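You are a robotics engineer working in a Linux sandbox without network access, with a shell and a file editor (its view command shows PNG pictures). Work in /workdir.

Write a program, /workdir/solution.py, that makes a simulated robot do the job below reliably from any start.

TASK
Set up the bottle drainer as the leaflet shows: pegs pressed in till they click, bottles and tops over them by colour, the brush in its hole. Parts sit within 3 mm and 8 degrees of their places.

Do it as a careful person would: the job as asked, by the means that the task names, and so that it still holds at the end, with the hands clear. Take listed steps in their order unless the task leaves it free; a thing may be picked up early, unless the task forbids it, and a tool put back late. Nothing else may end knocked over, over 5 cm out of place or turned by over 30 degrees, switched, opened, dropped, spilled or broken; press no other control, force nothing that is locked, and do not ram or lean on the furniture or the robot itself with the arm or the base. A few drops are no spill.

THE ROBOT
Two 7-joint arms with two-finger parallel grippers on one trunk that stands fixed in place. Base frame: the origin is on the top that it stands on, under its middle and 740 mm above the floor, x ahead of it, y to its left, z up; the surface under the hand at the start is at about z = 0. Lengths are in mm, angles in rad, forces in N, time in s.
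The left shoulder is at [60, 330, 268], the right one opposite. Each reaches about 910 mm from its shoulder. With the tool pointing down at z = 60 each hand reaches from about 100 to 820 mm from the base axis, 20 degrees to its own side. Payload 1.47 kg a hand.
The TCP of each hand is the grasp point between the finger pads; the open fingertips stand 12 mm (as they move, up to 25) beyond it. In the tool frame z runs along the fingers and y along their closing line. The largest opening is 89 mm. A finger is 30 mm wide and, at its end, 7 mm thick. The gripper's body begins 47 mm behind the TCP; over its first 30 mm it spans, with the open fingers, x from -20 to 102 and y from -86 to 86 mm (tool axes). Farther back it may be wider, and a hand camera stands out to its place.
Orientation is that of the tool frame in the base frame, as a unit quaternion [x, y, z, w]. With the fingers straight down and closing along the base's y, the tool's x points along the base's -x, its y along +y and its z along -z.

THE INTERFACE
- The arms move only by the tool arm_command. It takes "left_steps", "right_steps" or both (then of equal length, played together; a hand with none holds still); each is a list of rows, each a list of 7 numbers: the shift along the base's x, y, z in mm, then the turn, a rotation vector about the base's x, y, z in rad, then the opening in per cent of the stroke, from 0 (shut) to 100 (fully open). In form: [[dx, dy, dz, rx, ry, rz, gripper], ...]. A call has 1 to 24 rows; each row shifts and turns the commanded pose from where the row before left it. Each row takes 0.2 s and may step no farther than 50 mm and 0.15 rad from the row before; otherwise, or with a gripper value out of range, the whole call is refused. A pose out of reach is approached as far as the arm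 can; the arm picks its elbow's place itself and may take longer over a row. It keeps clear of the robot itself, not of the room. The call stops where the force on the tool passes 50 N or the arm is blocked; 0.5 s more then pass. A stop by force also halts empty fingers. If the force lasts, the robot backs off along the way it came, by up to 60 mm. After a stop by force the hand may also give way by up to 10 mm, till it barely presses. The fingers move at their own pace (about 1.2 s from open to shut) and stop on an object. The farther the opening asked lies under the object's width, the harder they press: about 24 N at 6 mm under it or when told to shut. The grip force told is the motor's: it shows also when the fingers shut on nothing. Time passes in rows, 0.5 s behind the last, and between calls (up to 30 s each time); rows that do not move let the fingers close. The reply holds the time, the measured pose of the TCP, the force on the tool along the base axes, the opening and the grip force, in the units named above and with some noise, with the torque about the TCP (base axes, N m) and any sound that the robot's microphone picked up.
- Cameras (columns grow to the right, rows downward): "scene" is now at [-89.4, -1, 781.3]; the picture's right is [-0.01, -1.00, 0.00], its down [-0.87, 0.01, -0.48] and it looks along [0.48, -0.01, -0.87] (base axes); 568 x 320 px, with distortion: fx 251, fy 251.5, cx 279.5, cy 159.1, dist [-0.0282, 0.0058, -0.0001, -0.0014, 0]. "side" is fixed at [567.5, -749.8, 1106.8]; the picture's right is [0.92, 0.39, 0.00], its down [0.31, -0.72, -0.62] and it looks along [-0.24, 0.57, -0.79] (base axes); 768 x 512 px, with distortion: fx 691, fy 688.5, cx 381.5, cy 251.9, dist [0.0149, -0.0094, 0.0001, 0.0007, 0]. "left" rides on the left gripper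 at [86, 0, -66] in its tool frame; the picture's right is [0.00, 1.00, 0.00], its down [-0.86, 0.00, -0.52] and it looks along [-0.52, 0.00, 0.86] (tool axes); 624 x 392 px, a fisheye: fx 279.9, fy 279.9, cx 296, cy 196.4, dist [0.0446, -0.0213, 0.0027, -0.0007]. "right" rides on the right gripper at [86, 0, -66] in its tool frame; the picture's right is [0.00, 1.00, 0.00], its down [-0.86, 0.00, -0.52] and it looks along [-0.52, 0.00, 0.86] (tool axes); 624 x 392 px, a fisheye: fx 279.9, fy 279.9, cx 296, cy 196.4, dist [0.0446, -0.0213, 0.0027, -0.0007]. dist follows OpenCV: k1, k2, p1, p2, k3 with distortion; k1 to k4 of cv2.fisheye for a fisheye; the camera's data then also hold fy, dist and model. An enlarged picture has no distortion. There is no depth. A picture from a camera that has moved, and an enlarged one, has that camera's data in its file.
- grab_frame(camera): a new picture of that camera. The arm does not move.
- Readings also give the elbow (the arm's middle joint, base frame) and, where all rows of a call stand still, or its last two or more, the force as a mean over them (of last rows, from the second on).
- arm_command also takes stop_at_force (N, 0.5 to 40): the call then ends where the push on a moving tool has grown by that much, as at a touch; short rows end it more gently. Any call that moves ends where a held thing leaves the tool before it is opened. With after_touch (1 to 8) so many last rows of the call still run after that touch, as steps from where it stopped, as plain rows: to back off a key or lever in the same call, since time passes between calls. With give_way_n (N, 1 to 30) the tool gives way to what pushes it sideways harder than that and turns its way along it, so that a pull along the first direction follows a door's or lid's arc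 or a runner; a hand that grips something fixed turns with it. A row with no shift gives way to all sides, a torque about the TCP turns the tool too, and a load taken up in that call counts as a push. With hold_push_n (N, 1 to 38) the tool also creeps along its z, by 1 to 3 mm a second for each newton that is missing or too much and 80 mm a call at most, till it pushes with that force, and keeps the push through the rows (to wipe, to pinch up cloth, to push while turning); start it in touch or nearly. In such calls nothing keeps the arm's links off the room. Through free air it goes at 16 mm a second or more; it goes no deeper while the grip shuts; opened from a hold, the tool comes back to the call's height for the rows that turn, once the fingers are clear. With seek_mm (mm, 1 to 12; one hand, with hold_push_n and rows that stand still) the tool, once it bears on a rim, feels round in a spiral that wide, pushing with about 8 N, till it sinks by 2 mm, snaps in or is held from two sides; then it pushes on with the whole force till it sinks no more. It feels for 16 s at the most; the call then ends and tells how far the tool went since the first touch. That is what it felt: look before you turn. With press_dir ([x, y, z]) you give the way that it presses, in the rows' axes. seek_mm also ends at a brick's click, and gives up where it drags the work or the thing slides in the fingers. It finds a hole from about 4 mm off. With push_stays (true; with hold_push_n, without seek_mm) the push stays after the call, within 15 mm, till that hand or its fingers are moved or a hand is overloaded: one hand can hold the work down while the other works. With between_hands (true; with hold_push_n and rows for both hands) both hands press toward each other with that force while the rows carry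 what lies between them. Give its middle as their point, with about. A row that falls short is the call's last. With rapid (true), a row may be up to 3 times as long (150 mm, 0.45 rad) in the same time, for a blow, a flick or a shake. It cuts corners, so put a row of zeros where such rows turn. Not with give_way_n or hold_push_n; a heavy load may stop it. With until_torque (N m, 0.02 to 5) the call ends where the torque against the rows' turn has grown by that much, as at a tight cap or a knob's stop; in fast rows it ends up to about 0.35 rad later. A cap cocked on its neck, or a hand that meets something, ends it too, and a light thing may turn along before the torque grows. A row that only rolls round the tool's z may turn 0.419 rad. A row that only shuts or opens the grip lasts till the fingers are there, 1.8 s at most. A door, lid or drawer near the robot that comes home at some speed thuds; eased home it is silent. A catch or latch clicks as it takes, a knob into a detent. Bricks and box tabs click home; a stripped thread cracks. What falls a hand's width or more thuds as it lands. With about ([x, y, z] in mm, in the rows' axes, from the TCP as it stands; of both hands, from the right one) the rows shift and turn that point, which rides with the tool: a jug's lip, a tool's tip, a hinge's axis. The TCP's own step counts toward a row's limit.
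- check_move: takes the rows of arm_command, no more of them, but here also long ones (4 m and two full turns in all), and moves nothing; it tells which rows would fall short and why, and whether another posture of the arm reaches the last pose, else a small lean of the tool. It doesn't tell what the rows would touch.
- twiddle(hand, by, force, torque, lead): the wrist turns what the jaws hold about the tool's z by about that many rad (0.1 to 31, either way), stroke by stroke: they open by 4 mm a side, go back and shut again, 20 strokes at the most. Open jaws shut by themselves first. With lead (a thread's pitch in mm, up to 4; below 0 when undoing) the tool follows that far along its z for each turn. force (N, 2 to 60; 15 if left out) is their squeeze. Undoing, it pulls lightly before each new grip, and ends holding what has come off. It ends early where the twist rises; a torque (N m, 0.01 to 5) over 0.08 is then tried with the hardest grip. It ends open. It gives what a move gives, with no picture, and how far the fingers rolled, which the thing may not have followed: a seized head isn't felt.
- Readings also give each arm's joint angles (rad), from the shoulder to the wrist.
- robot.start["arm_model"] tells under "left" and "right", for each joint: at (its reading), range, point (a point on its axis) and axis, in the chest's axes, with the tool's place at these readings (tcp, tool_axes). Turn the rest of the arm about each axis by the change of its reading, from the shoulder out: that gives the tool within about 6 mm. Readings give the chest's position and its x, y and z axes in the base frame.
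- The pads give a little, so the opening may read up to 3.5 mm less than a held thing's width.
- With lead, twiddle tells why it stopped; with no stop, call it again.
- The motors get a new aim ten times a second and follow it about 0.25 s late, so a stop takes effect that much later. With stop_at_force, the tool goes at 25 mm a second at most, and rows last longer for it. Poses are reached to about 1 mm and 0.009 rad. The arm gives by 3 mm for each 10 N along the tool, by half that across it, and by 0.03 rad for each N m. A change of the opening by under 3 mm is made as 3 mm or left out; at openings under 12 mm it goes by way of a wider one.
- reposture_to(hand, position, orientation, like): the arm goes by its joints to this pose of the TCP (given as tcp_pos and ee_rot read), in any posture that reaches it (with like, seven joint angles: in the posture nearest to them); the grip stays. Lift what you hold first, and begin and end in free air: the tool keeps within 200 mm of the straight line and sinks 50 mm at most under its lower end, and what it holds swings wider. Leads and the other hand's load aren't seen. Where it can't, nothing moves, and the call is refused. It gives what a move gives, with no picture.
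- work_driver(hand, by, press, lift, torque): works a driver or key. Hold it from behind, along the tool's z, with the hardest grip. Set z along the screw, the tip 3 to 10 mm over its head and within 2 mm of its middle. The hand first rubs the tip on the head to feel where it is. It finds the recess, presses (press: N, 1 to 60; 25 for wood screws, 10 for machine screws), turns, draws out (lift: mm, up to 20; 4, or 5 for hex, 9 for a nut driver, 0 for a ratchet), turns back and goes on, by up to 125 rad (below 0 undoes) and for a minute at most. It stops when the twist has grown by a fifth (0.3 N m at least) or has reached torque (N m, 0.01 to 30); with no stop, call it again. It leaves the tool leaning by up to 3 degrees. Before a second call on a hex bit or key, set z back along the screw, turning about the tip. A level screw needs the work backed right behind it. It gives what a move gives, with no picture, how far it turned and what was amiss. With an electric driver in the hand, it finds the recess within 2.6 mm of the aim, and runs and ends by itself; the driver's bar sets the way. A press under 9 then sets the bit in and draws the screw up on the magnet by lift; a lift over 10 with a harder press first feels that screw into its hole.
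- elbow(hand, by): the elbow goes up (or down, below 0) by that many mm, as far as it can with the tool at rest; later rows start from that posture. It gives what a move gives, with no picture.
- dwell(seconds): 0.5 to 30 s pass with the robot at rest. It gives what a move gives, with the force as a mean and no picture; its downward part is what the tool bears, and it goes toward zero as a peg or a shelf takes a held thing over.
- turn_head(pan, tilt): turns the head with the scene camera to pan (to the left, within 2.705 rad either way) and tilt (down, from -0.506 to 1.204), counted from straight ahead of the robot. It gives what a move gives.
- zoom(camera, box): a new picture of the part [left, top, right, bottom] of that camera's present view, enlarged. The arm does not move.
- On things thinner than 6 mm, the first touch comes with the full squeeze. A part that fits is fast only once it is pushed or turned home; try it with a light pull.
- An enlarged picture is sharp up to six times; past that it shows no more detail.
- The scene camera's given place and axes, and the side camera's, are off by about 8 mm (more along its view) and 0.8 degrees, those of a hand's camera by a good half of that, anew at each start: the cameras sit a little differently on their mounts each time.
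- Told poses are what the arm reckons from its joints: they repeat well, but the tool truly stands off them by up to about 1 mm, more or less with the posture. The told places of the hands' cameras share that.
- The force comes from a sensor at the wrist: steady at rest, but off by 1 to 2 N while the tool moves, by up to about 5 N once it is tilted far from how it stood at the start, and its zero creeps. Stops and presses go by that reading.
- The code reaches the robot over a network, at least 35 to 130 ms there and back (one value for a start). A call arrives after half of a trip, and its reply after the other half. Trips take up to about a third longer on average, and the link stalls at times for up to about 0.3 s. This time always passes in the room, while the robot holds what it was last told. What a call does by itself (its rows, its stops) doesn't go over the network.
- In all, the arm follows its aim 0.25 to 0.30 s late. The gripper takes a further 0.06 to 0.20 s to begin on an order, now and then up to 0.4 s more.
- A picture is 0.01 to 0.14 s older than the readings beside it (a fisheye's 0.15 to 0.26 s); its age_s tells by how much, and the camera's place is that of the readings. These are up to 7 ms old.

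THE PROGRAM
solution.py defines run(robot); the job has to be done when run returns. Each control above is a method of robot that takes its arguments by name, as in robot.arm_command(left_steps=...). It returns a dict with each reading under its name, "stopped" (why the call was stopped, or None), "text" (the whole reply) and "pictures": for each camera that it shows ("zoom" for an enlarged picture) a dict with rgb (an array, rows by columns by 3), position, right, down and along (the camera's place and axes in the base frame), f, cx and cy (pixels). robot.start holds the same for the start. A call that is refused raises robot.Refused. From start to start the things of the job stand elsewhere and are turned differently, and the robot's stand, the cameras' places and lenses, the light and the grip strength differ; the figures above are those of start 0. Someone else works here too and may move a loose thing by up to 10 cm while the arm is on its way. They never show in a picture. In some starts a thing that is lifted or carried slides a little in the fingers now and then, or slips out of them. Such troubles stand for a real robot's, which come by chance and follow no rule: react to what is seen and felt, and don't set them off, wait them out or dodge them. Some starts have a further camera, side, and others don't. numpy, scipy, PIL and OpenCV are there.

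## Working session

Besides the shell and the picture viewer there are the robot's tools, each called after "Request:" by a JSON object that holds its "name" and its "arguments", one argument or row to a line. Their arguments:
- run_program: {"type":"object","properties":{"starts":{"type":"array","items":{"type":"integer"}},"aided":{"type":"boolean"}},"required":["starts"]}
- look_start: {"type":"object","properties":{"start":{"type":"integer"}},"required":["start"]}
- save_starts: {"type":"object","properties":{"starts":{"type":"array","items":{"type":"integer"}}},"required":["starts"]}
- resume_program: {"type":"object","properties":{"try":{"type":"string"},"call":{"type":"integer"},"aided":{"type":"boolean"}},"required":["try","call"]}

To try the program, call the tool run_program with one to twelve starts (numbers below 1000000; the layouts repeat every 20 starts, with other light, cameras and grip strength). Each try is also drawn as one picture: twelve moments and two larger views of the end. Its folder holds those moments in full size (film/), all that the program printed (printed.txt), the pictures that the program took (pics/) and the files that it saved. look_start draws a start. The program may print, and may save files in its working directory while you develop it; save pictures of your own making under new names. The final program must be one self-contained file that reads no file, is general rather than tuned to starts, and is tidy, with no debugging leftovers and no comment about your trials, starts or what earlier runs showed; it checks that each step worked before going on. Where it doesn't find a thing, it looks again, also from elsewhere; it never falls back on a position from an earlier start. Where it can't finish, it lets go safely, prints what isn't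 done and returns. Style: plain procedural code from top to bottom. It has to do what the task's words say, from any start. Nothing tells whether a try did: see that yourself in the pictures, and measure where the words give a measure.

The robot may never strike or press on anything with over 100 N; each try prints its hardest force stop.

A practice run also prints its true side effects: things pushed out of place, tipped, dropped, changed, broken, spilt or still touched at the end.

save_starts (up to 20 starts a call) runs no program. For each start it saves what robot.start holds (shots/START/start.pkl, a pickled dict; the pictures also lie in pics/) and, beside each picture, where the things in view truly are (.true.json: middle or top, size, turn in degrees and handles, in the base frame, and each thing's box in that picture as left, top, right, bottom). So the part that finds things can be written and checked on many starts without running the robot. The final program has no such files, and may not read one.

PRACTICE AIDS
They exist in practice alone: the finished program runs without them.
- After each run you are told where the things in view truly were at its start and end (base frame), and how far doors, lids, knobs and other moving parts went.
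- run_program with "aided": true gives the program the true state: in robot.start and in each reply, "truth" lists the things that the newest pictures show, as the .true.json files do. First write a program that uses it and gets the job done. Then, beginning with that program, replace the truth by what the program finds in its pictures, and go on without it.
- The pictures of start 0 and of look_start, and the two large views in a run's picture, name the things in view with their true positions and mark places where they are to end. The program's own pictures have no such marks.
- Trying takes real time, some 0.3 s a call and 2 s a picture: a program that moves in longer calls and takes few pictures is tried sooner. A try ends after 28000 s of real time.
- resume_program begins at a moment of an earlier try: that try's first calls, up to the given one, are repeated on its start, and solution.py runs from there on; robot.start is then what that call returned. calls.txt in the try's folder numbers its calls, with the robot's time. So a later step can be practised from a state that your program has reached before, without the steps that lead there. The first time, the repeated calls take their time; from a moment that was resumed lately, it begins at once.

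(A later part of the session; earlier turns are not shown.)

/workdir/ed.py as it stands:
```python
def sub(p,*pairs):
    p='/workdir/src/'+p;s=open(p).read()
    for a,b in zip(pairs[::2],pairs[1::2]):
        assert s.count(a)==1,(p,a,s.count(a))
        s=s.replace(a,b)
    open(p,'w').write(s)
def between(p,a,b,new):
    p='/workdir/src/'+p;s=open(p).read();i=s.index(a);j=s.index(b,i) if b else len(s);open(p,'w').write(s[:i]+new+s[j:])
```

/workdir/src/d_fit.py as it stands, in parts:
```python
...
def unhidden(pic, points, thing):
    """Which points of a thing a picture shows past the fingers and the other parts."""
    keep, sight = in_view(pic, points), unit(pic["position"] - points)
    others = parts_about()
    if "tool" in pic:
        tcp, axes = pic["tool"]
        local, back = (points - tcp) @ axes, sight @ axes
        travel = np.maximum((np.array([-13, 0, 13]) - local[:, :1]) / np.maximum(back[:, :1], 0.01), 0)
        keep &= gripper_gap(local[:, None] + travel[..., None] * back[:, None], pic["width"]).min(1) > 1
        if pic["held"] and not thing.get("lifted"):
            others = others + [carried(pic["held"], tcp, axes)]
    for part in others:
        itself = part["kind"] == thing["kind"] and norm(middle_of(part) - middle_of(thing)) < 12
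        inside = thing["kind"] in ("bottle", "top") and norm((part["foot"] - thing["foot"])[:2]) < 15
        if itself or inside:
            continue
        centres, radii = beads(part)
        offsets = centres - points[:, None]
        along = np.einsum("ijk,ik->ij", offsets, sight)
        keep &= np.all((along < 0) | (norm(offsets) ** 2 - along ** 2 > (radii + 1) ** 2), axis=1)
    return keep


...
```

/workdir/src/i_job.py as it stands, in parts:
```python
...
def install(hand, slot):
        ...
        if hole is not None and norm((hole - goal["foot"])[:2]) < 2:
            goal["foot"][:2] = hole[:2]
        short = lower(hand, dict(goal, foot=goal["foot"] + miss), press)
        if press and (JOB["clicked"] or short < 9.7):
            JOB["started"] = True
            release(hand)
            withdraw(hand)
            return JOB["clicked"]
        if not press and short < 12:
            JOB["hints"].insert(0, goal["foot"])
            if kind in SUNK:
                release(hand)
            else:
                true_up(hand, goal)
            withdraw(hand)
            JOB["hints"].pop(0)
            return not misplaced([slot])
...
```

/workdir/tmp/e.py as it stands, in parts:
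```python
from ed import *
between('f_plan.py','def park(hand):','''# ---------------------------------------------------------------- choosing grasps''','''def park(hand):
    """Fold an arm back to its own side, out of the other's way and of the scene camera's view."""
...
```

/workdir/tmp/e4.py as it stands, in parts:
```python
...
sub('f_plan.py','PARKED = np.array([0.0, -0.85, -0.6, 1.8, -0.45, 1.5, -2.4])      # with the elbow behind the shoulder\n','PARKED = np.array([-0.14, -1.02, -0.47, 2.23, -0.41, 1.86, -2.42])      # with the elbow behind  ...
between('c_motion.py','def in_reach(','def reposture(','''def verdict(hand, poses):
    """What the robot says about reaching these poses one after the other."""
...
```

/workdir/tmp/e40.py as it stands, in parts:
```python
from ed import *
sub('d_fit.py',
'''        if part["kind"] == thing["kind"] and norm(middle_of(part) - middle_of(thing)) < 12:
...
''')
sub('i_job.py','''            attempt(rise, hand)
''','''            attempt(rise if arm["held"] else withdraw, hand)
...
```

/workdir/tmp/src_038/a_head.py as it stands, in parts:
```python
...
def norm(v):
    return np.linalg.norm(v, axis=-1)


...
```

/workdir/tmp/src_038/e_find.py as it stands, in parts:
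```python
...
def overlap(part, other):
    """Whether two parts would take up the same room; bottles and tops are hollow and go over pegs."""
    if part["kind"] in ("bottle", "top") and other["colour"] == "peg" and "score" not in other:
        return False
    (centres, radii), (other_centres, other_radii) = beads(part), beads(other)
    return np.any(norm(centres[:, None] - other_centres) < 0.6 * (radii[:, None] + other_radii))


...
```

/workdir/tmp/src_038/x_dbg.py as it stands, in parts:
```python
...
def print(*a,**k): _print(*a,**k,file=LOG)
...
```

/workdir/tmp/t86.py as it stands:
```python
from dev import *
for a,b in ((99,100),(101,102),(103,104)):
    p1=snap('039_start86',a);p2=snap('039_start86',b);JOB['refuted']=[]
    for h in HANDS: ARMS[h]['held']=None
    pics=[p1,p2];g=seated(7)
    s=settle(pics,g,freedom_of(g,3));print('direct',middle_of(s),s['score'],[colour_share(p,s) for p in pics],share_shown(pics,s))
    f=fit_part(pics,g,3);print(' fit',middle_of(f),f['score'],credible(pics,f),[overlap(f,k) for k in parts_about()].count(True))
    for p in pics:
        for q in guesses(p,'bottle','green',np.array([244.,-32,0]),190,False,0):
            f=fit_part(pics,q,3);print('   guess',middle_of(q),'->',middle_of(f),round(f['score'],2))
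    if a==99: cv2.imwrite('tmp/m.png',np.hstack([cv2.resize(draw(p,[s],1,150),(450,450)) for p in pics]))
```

View /workdir/tmp/m.png

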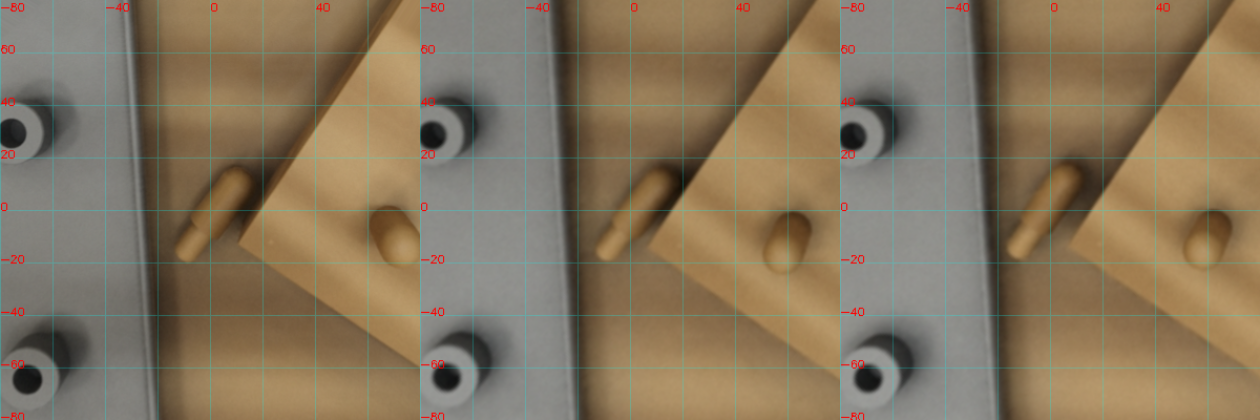

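```bash
cd /workdir && for s in 77 76; do L=runs/039_start$s/log.txt; a=$(grep -n "DROP brush" $L | cut -d: -f1); echo == $s; sed -n "${a},\$p" $L | grep -vE "photo|reposture|verdict|^      |descend|take \(|close_look|long peg|short peg|TEXT|look_at" | cut -c1-210 | head -42; done
```

```text
== 77
 3546 #1807 DROP brush 23 26
 3554 #1810   ! thud None [243.7  -6.7 304. ] [-0.5  1.1  0.2]
 3555 #1810 travel RAISED the brush slipped out of the fingers
 3555 #1810 install (left,12) RAISED the brush slipped out of the fingers
yellow brush: the brush slipped out of the fingers
 3730 #1888 lying ye brush m[ 79.1 140.2  17.2] a[ 73. -68.   2.] s0.99 TRUE d[-2.1 -0.2 -2.2] tilt90 z[-4.0, 34.0]
 3730 #1888 PLAN ye brush m[ 79.1 140.2  17.2] a[ 73. -68.   2.] s0.99 left cost 1.3 w39 pick ([126.4  96.4  35.2],yaw-43/t-22) place ([210.3  -6.3 146.9],yaw-45/t67) 
 3760 #1906 grip (left,ye brush m[ 79.9 140.3  18.3] a[ 74. -67.   5.] s1.00,[127.5  96.8  36.3],yaw-42/t-22, brush m[-53.2   0.   40.6] a[ 92.  -0. -39.] s0.00) -> None
 3775 #1914 held brush foot [-121.6    0.    71.9] -> [-121.6    0.    71.9] dax [0. 0. 0.] s0.00 same TRUE d[ 13.4 -39.6   2.9] tilt31 z[135.0, 285.0]
 3808 #1949 feel 23.6:-0,1,0 21.9:-0,1,-0 20.7:-0,1,0 19.0:-0,1,-0 17.5:-0,1,-0 16.0:-0,1,-0 13.8:-0,1,-0 12.9:-0,1,-0 11.5:-0,1,-0 9.5:-0,1,-0 8.5:-0,1,-0 7.0:-0,1,-0 5.7:-0,1,-0 4.1:-0,1,-0 1.8:-0,1,-0 0.9:-0
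 3808 #1949 lower (left,ye brush m[222.4 -19.4  82. ] a[  0.   0. 100.] s0.00,False) -> -9.1
 3808 #1950   ! thud None [211.6  -8.7 139.6] [-0.4  1.1 -0.2]
 3809 #1950 release (left) -> ye brush m[222.4 -19.3  72.9] a[ -0.  -0. 100.] s0.00
     check ye brush m[224.6 -18.4  82. ] a[ -0.   0. 100.] s0.03 off [ 0.1 -1.1  0. ] TRUE d[-216.6 -207.6  -67. ] tilt90 z[-4.0, 33.0]
 3833 #1961 misplaced ((12)) -> (12)
 3833 #1961 install (left,12) -> False
 3958 #2025 lying ye brush m[  60.5 -241.3   33.5] a[ 91. -30.  28.] s0.95 TRUE d[-52.5  15.3 -18.5] tilt90 z[-4.0, 33.0]
 3958 #2025 PLAN ye brush m[  60.5 -241.3   33.5] a[ 91. -30.  28.] s0.95 left cost 8.2 w23 pick ([ -16.4 -216.    27.1],yaw-18/t56) place ([297.3 462.6  35.7],yaw-86/t40) station ye brush m[302.4 383.2  19. ] 
 3979 #2033 travel RAISED the left arm does not reach there
yellow brush: the left hand does not get over that place
 3982 #2038 PLAN ye brush m[  60.5 -241.3   33.5] a[ 91. -30.  28.] s0.95 right cost 2.0 w23 pick ([   4.1 -222.7   33.4],yaw-18/t56) place ([306.1 326.3  35.7],yaw94/t40) station ye brush m[302.4 383.2  19. ] 
 4002 #2054 travel RAISED the right arm does not reach there
yellow brush: the right hand does not get over that place
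 4003 #2055 PLAN ye brush m[  60.5 -241.3   33.5] a[ 91. -30.  28.] s0.95 left cost 8.3 w23 pick ([  -7.2 -219.1   29.8],yaw162/t-36) place ([298.  452.5  35.5],yaw94/t-20) station ye brush m[302.4 383.2  19. ]
 4016 #2063 travel RAISED the left arm does not reach there
yellow brush: the left hand does not get over that place
 4019 #2068 PLAN ye brush m[  60.5 -241.3   33.5] a[ 91. -30.  28.] s0.95 right cost 2.5 w23 pick ([  -7.2 -219.1   29.8],yaw-18/t36) place ([306.9 314.   35.5],yaw94/t20) station ye brush m[302.4 383.2  19. ] 
 4028 #2072 travel RAISED the right arm does not reach there
 4042 #2081 travel RAISED the right arm cannot get down there
yellow brush: the right hand does not get over that place
 4043 #2082 PLAN ye brush m[  60.5 -241.3   33.5] a[ 91. -30.  28.] s0.95 left cost 8.6 w23 pick ([  -7.2 -219.1   29.8],yaw-18/t36) place ([298.  452.5  35.5],yaw-86/t20) station ye brush m[302.4 383.2  19. ] 
 4055 #2086 travel RAISED the left arm does not reach there
 4055 #2088 travel RAISED the left arm does not reach there
 4055 #2090 travel RAISED the left arm does not reach there
yellow brush: the left hand does not get over that place
 4055 #2090 PLAN ye brush m[  60.5 -241.3   33.5] a[ 91. -30.  28.] s0.95 right cost 3.4 w23 pick ([  20.2 -228.    38.2],yaw162/t-36) place ([305.  343.9  35.5],yaw-86/t-20) station ye brush m[302.4 383.2  19.
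 4055 #2092 travel RAISED the right arm does not reach there
 4072 #2098 travel RAISED the right arm does not reach there
yellow brush: the right hand does not get over that place
 4074 #2099 PLAN ye brush m[  60.5 -241.3   33.5] a[ 91. -30.  28.] s0.95 left cost 9.2 w19 pick ([   2.4 -222.2   29. ],yaw162/t-16) place ([298.6 443.1  31.8],yaw94/t0) station ye brush m[302.4 383.2  19. ] a
 4084 #2107 travel RAISED the left arm does not reach there
 4084 #2109 travel RAISED the left arm does not reach there
== 76
 1806 #1085 DROP brush 9 12
 1806 #1086   ! thud None [439.1 107.9 263.8] [ 0.5 -1.7  0.2]
 1811 #1087 travel RAISED the brush slipped out of the fingers
 1811 #1087 install (left,12) RAISED the brush slipped out of the fingers
yellow brush: the brush slipped out of the fingers
 1821 #1094 lying ye brush m[466.3  70.7  22.1] a[ -7. -99.  11.] s0.95 TRUE d[-1.3  1.3 -7.1] tilt90 z[-5.0, 35.0]
 1821 #1094 PLAN ye brush m[466.3  70.7  22.1] a[ -7. -99.  11.] s0.95 left cost 2.8 w23 pick ([471.3 144.9  30.4],yaw86/t14) place ([312.  454.9  35.5],yaw92/t20) station ye brush m[314.3 381.8  19. ] a[   3. 
 1847 #1102 PLAN ye brush m[464.6  70.9  22.2] a[ -9. -98.  17.] s0.85 left cost 1.9 w39 pick ([458.   -1.5  54.1],yaw-95/t-11) place ([316.8 305.   38.5],yaw-88/t-20) station ye brush m[314.3 381.8  19. ] a[  
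 1861 #1109 PLAN ye brush m[463.9  71.8  19.3] a[-11. -99.   8.] s1.00 left cost 2.9 w19 pick ([472.  145.5  29.9],yaw-96/t-15) place ([312.  454.9  35.5],yaw-88/t-20) station ye brush m[314.3 381.8  19. ] a[  
 1885 #1120 grip (left,ye brush m[464.2  70.4  17.7] a[-10. -99.   3.] s0.97,[471.5 144.2  28.3],yaw-96/t-15, brush m[74.3 -0.  -9.6] a[ 94.  -0. -34.] s0.00) -> None
 1897 #1127 held brush foot [ 2.9  0.  13.2] -> [ 2.7  0.4 14.5] dax [ 0.4 -0.   1.4] s0.92  TRUE d[-0.4  0.7 -0.6] tilt92 z[118.0, 162.0]
 1913 #1141   ! None stopped in row 7 (left hand): the force on the tool changed by as much as was asked; the c [311.6 454.9  32.1] [ 0.4 -1.8  0.2]
 1916 #1142 lower (left,ye brush m[314.3 381.8  19. ] a[   3. -100.    0.] s1.00) -> -1.5
 1918 #1143 release (left) -> ye brush m[313.5 381.6  17.1] a[   3. -100.   -0.] s0.00
 1923 #1146 PLAN ye brush m[313.5 381.6  17.1] a[   3. -100.   -0.] s1.00 left cost 1.3 w39 pick ([315.7 309.2  33.6],yaw-88/t-38) place ([394.2  59.5 154.4],yaw-15/t52) 
 1932 #1152 PLAN ye brush m[314.6 378.3  21.8] a[   1. -100.    4.] s0.97 left cost 0.7 w39 pick ([315.5 306.6  41.1],yaw-89/t-36) place ([394.2  59.5 154.4],yaw-15/t52) 
 1942 #1158 PLAN ye brush m[313.8 380.4  17.9] a[   1. -100.   -1.] s0.96 left cost 1.1 w39 pick ([314.2 307.9  34.3],yaw-90/t-38) place ([394.2  59.5 154.4],yaw-15/t52) 
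 1964 #1169 grip (left,ye brush m[314.1 379.8  19.9] a[   1. -100.    2.] s0.96,[314.8 307.3  36.3],yaw-89/t-38, brush m[-46.9   0.   57.7] a[ 79.  -0. -61.] s0.00) -> None
 1975 #1175 find_plate ({},base,[290.7  61.9   0. ],120) ->  base m[299.9  80.5   0. ] a[100.  -6.   0.] s0.24
 1986 #1181 find_plate ({},base,[290.2  62.3   0. ],120) ->  base m[296.5  79.    0. ] a[100.  -3.   0.] s0.53
 1998 #1187 find_plate ({},base,[290.3  62.3   0. ],120) ->  base m[299.8  80.2   0. ] a[100.  -7.   0.] s0.24
 2010 #1194 find_plate ({},base,[290.5  62.3   0. ],120) ->  base m[375.7  33.4   0. ] a[ 98. -20.   0.] s0.28
 2021 #1200 find_plate ({},base,[290.7  62.3   0. ],120) ->  base m[298.9  80.8   0. ] a[100.  -7.   0.] s0.25
 2032 #1206 find_plate ({},base,[290.5  62.3   0. ],120) ->  base m[376.5  33.9   0. ] a[ 98. -20.   0.] s0.34
 2042 #1212 find_plate ({},base,[290.3  62.3   0. ],120) ->  base m[376.2  34.    0. ] a[ 99. -17.   0.] s0.25
 2053 #1218 find_plate ({},base,[290.5  62.3   0. ],120) ->  base m[378.1  37.2   0. ] a[ 99. -17.   0.] s0.35
 2058 #1221 install (left,12) RAISED the brush does not go into its place
yellow brush: the brush does not go into its place
While clearing up: the brush cannot be carried there
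While clearing up: the brush cannot be carried there
 2060 #1223   ! None stopped in row 22 (left hand): the force on the tool changed by as much as was asked; the  [331.4  16.6 243.4] [-0.2 -1.6 -0.6]
 2066 #1225   ! thud None [331.3  16.8 243.5] [ 0.2 -1.9 -0.1]
 2067 #1225 release (left) -> ye brush m[300.6  51.5 185.6] a[ 51. -58.  64.] s0.00
 2079 #1233 lying ye brush m[264.9 -80.1  17.2] a[-99. -13.   3.] s0.96 TRUE d[ 2.1  0.1 -2.2] tilt90 z[-3.0, 34.0]
 2079 #1233 PLAN ye brush m[264.9 -80.1  17.2] a[-99. -13.   3.] s0.96 left cost 0.7 w39 pick ([197.2 -89.   31.9],yaw7/t62) place ([420.8  61.7 150.8],yaw30/t-26) 
 2079 #1235 travel RAISED the left arm does not reach there
 2079 #1237 travel RAISED the left arm does not reach there
 2110 #1247 grip (left,ye brush m[264.2 -80.2  18. ] a[-99. -13.   5.] s1.00,[196.4 -89.   32.7],yaw7/t62, brush m[18.9 -0.  67.3] a[-44.   0. -90.] s0.00) -> None
 2123 #1255 held brush foot [ 50.5   0.  135.1] -> [ 49.7   0.1 138.8] dax [ 1.  -0.  -0.5] s0.98  TRUE d[-1.6 -0.6  1.3] tilt3 z[130.0, 282.0]
 2151 #1282 feel 23.6:-0,-2,1 21.7:-0,-3,2 20.6:-1,-3,1 19.3:-0,-2,2 17.9:-1,-2,2 15.7:-1,-3,2 14.8:-1,-3,1 13.4:-1,-3,1 11.4:-0,-4,1 10.3:-1,-3,1 9.0:-0,-3,2 7.2:-1,-3,1 5.9:-1,-3,1 4.3:-1,-3,1 3.0:-0,-3,2 0.8
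 2152 #1283 lower (left,ye brush m[410.1  55.5  82. ] a[  0.   0. 100.] s0.00,False) -> -0.8
 2153 #1284 release (left) -> ye brush m[408.   55.4  81.3] a[ -1.  -0. 100.] s0.00
```

```bash
cd /workdir && grep -h " held " runs/03[27]*/log.txt | wc -l; grep " held .* same" runs/03[279]*/log.txt runs/031*/log.txt | cut -c1-220; grep -c "slipped" runs/02[79]*/log.txt runs/03[27]*/log.txt | grep -v ":0"; grep -h " held " runs/03[27]*/log.txt | sed -E 's/.* s([01]\.[0-9]+).*/\1/' | sort -n | head -8 | tr '\n' ' '
```

```text
349
runs/039_start77/log.txt: 3775 #1914 held brush foot [-121.6    0.    71.9] -> [-121.6    0.    71.9] dax [0. 0. 0.] s0.00 same TRUE d[ 13.4 -39.6   2.9] tilt31 z[135.0, 285.0]
runs/039_start77/log.txt: 4351 #2282 held brush foot [-104.6   -0.   105.2] -> [-104.6   -0.   105.2] dax [0. 0. 0.] s0.00 same TRUE d[24.5 13.2  2.2] tilt25 z[134.0, 286.0]
runs/039_start77/log.txt: 4385 #2314 held brush foot [-104.6   -0.   105.2] -> [-104.6   -0.   105.2] dax [0. 0. 0.] s0.00 same TRUE d[26.4 15.4  2.9] tilt27 z[136.0, 286.0]
runs/039_start82/log.txt: 1667 #1055 held brush foot [-100.7   -0.    79.8] -> [-100.7   -0.    79.8] dax [0. 0. 0.] s0.00 same TRUE d[ 1.1 -1.4 -4.2] tilt0 z[129.0, 280.0]
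runs/029_start68/log.txt:6
0.65 0.72 0.76 0.77 0.77 0.77 0.78 0.78 
```

```bash
cd /workdir && grep -nE "slipped|thud|left the tool" runs/029_start68/log.txt | cut -c1-200; echo; grep -h " held " runs/02[79]*/log.txt runs/03[27]*/log.txt | python3 -c "
import sys,re,numpy as np
big=[]
for l in sys.stdin:
    m=re.findall(r'\[([^\]]*)\]',l)
    a,b=[np.array(x.split(),float) for x in m[:2]]
    d=np.linalg.norm(a-b)
    if d>3.5: big.append(l[:170].strip())
print(len(big));print('\n'.join(big[:25]))"
```

```text
44:  138 #65   TEXT arm_command stopped in row 24 (left hand): the held thing left the tool; the commanded pose is now the measured one
45:  138 #65   ! thud stopped in row 24 (left hand): the held thing left the tool; the commanded pose is now the [278.  -23.1 199.1] [0.4 0.5 0. ]
46:  144 #65 install (left,0) RAISED the long peg slipped out of the fingers
47:long peg in hole 1: the long peg slipped out of the fingers
349: 1156 #673   TEXT arm_command stopped in row 5 (left hand): the held thing left the tool; the commanded pose is now the measured one
350: 1156 #673   ! None stopped in row 5 (left hand): the held thing left the tool; the commanded pose is now the  [362.2  23.9 100.9] [ 0.1  0.1 -0.4]
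351: 1159 #673 descend (left,[362.3  23.7  71.8],yaw90/t53,[-18.    0.4  44. ]) RAISED the short peg slipped out of the fingers
352: 1159 #673 lower (left,pe short peg m[362.7  48.1  33. ] a[  0.   0. 100.] s0.00,True) RAISED the short peg slipped out of the fingers
353: 1159 #673 install (left,4) RAISED the short peg slipped out of the fingers
354:short peg in hole 5: the short peg slipped out of the fingers
Traceback (most recent call last):
  File "<string>", line 6, in <module>
    a,b=[np.array(x.split(),float) for x in m[:2]]
    ^^^
ValueError: not enough values to unpack (expected 2, got 0)
```

```bash
cd /workdir && grep -hE " lower \(.*False\) ->" runs/02[79]*/log.txt runs/03[27]*/log.txt | sed -E 's/.*lower \((left|right),[a-z]+ ([a-z ]+) m.*-> (.*)/\2 \3/' | awk '{k=$1; v=$NF; if(!(k in mn)||v<mn[k])mn[k]=v; if(!(k in mx)||v>mx[k])mx[k]=v; n[k]++} END{for(k in n)print k,n[k],mn[k],mx[k]}'
```

```text
brush 46 -2.5 18.2
top 130 -3.6 20.5
bottle 133 -3.2 1.4
```

```bash
cd /workdir && grep -E " lower \(.*False\) -> ([2-9]|[1-9][0-9])\." runs/02[79]*/log.txt runs/03[27]*/log.txt | cut -c1-170; grep -E " lower \(.*short peg.*False\) ->" runs/03[27]*/log.txt | wc -l
```

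```text
runs/027_start49/log.txt: 1381 #919 lower (left,ye brush m[373.9 110.   82. ] a[  0.   0. 100.] s0.00,False) -> 2.2
runs/027_start53/log.txt: 1194 #813 lower (right,pi top m[ 197.2 -221.3   52.6] a[  0.   0. 100.] s0.00,False) -> 19.0
runs/027_start53/log.txt: 1214 #828 lower (right,pi top m[ 197.  -221.5   52.6] a[  0.   0. 100.] s0.00,False) -> 20.5
runs/027_start53/log.txt: 1231 #839 lower (right,pi top m[ 198.6 -221.7   52.6] a[  0.   0. 100.] s0.00,False) -> 15.4
runs/029_start71/log.txt: 1277 #863 lower (left,ye brush m[406.2  73.4  82. ] a[  0.   0. 100.] s0.00,False) -> 18.2
runs/032_start106/log.txt: 1263 #872 lower (left,ye brush m[396.7 -51.6  82. ] a[  0.   0. 100.] s0.00,False) -> 17.5
0
```

```bash
cd /workdir && cat > tmp/e41.py <<'EOF'
from ed import *
sub('i_job.py','if not press and short < 12:','if not press and -6 < short < 12:')
EOF
./py tmp/e41.py; ./build.sh; awk 'length>120{print FILENAME": "FNR}' solution.py; wc -l solution.py; cat > tmp/unused.py <<'EOF'
import ast,re
src=open('/workdir/solution.py').read();t=ast.parse(src)
names=[n.name for n in t.body if isinstance(n,(ast.FunctionDef,ast.ClassDef))]
for n in t.body:
    if isinstance(n,ast.Assign):
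        for x in ast.walk(n.targets[0]):
            if isinstance(x,ast.Name):names.append(x.id)
for n in set(names):
    if len(re.findall(r'\b'+n+r'\b',src))<2:print('unused',n)
import builtins
G=set(names)|set(dir(builtins))|{'functools','itertools','cv2','np','least_squares','Rotation'}
for f in t.body:
    if isinstance(f,ast.FunctionDef):
        st={x.id for x in ast.walk(f) if isinstance(x,ast.Name) and isinstance(x.ctx,ast.Store)}|{a.arg for a in ast.walk(f) if isinstance(a,ast.arg)}|{x.name for x in ast.walk(f) if isinstance(x,(ast.FunctionDef,ast.ExceptHandler)) and x is not f}
        ld={x.id for x in ast.walk(f) if isinstance(x,ast.Name) and isinstance(x.ctx,ast.Load)}
        if st-ld-{'_',None}:print(f.name,'dead',st-ld-{'_',None})
        if ld-st-G:print(f.name,'undefined',ld-st-G)
        if st&set(names):print(f.name,'shadows',st&set(names))
EOF
python3 tmp/unused.py; grep -nE "open\(|pickle|truth|debug|imwrite" solution.py; grep -n "#" solution.py | grep -v "# ----" | cut -c1-140
```

```text
1900 solution.py
set_opening shadows {'grip'}
part_outline shadows {'run', 'rise'}
unhidden shadows {'travel'}
overlap shadows {'other'}
any_posture shadows {'rise'}
misplaced dead {'hand'}
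20:# Plates in their own axes: the corners of the upper face, and holes as (x, y, z, radius).
21:# The base's x runs to the brush's end and its y from the FRONT row to the back row.
32:# The parts' profiles as (height over the foot, radius).
42:RING, BRISTLES = 17.5, 95.0                                 # where a top's ring ends and the brush's head begins
43:SUNK = {"long peg": 14, "short peg": 14, "brush": 21}       # how much of a standing part its hole hides
45:# Colours as the logarithms of red over green and green over blue, counted from those of the base's wood.
51:# The leaflet's steps as (kind, colour, hole of the base, height of the part's foot over the table).
59:SORTS = sorted(dict.fromkeys(slot[:2] for slot in SLOTS), key=lambda sort: -PROFILES[sort[0]][-1, 0])   # tall first
61:# A hand camera's place and its right, down and along axes (columns), in the tool's frame.
65:JOB = {}    # the robot, its newest readings and what has been found out about the scene
839:HOVER = 125.0                                                       # how low a hand or its load stays between jobs
840:MARGINS = {1.0: 3.0, 2.5: 1.5, 5.0: 0.7, 10.0: 0.25, 20.0: 0.0}     # room beside the hand, and what it costs
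933:PARKED = np.array([-0.14, -1.02, -0.47, 2.23, -0.41, 1.86, -2.42])      # with the elbow behind the shoulder
1033:HOLD_LOW = {"long peg": 45, "short peg": 17.5, "bottle": 66, "top": 5, "brush": 108}    # fingertips over the foot
1035:              "top": range(9, 22, 3), "brush": range(120, 146, 8)}                      # their low corner from it
1278:ASIDES = (0, 1.6, -1.6)     # the sides from which a place is looked at, counted from the one far from the arm
```

```bash
cd /workdir && cat > tmp/e42.py <<'EOF'
import re
def ren(file,fn,pairs):
    p='/workdir/src/'+file;s=open(p).read()
    a=s.index('def '+fn+'(');b=s.find('\n\n\n',a);b=len(s) if b<0 else b
    body=s[a:b]
    for o,n in pairs: body=re.sub(r'(?<!["\w])'+o+r'(?![\w"])',n,body)
    open(p,'w').write(s[:a]+body+s[b:]);print(body,'\n')
ren('c_motion.py','set_opening',[('grip','stroke')])
ren('d_fit.py','part_outline',[('run','steps'),('rise','lift')])
ren('d_fit.py','unhidden',[('travel','depths')])
ren('e_find.py','overlap',[('other','known'),('other_centres','known_centres'),('other_radii','known_radii')])
ren('f_plan.py','any_posture',[('rise','lift')])
EOF
python3 tmp/e42.py | grep -nE "stroke|steps|lift|depths|known|the other"; sed -i 's/past the fingers and the other parts/past the fingers and the other parts/' src/d_fit.py; ./build.sh; awk 'length>120{print FILENAME": "FNR}' solution.py; python3 tmp/unused.py; ./py tmp/t86.py | grep " fit"; cp -r src tmp/src_040; md5sum solution.py
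```

```text
2:    stroke = float(np.clip(100 * width / STROKE, 0, 100))
3:    if stroke != ARMS[hand]["grip"]:
4:        command(hand, [[0] * 6 + [stroke]]) 
10:    lift = (eye - foot) @ axis
11:    front = unit(eye - foot - lift * axis + 1e-6)
13:    steps = np.diff(profile, axis=0)
14:    limits = (steps[:, 0] * profile[1:, 1] - steps[:, 1] * (profile[1:, 0] - lift)) / (steps[:, 0] * distance + 1e-6)
16:    for start, step, limit, onward in zip(profile, steps, limits, [*limits[1:], limits[-1]]):
31:    if stands(part) and not part.get("lifted"):
38:    """Which points of a thing a picture shows past the fingers and the other parts."""
44:        depths = np.maximum((np.array([-13, 0, 13]) - local[:, :1]) / np.maximum(back[:, :1], 0.01), 0)
45:        keep &= gripper_gap(local[:, None] + depths[..., None] * back[:, None], pic["width"]).min(1) > 1
46:        if pic["held"] and not thing.get("lifted"):
59:def overlap(part, known):
61:    if part["kind"] in ("bottle", "top") and known["colour"] == "peg" and "score" not in known:
63:    (centres, radii), (known_centres, known_radii) = beads(part), beads(known)
64:    return np.any(norm(centres[:, None] - known_centres) < 0.6 * (radii[:, None] + known_radii)) 
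66:def any_posture(hand, tcp, axes, lift=0.0):
67:    """Joint angles, at lift above a pose, from which the arm gets down to it; or None."""
72:        q = None if q is None else inverse(hand, tcp + lift * UP, axes, q)
unused run
misplaced dead {'hand'}
 fit [243.35 -31.3   80.12] 0.9450452653832981 True 0
 fit [243.39 -31.14  79.98] 0.9382097525661351 True 0
 fit [242.98 -31.42  79.93] 0.9427109891818691 True 0
f518e34f369e118041f08991f0cc778c  solution.py
```

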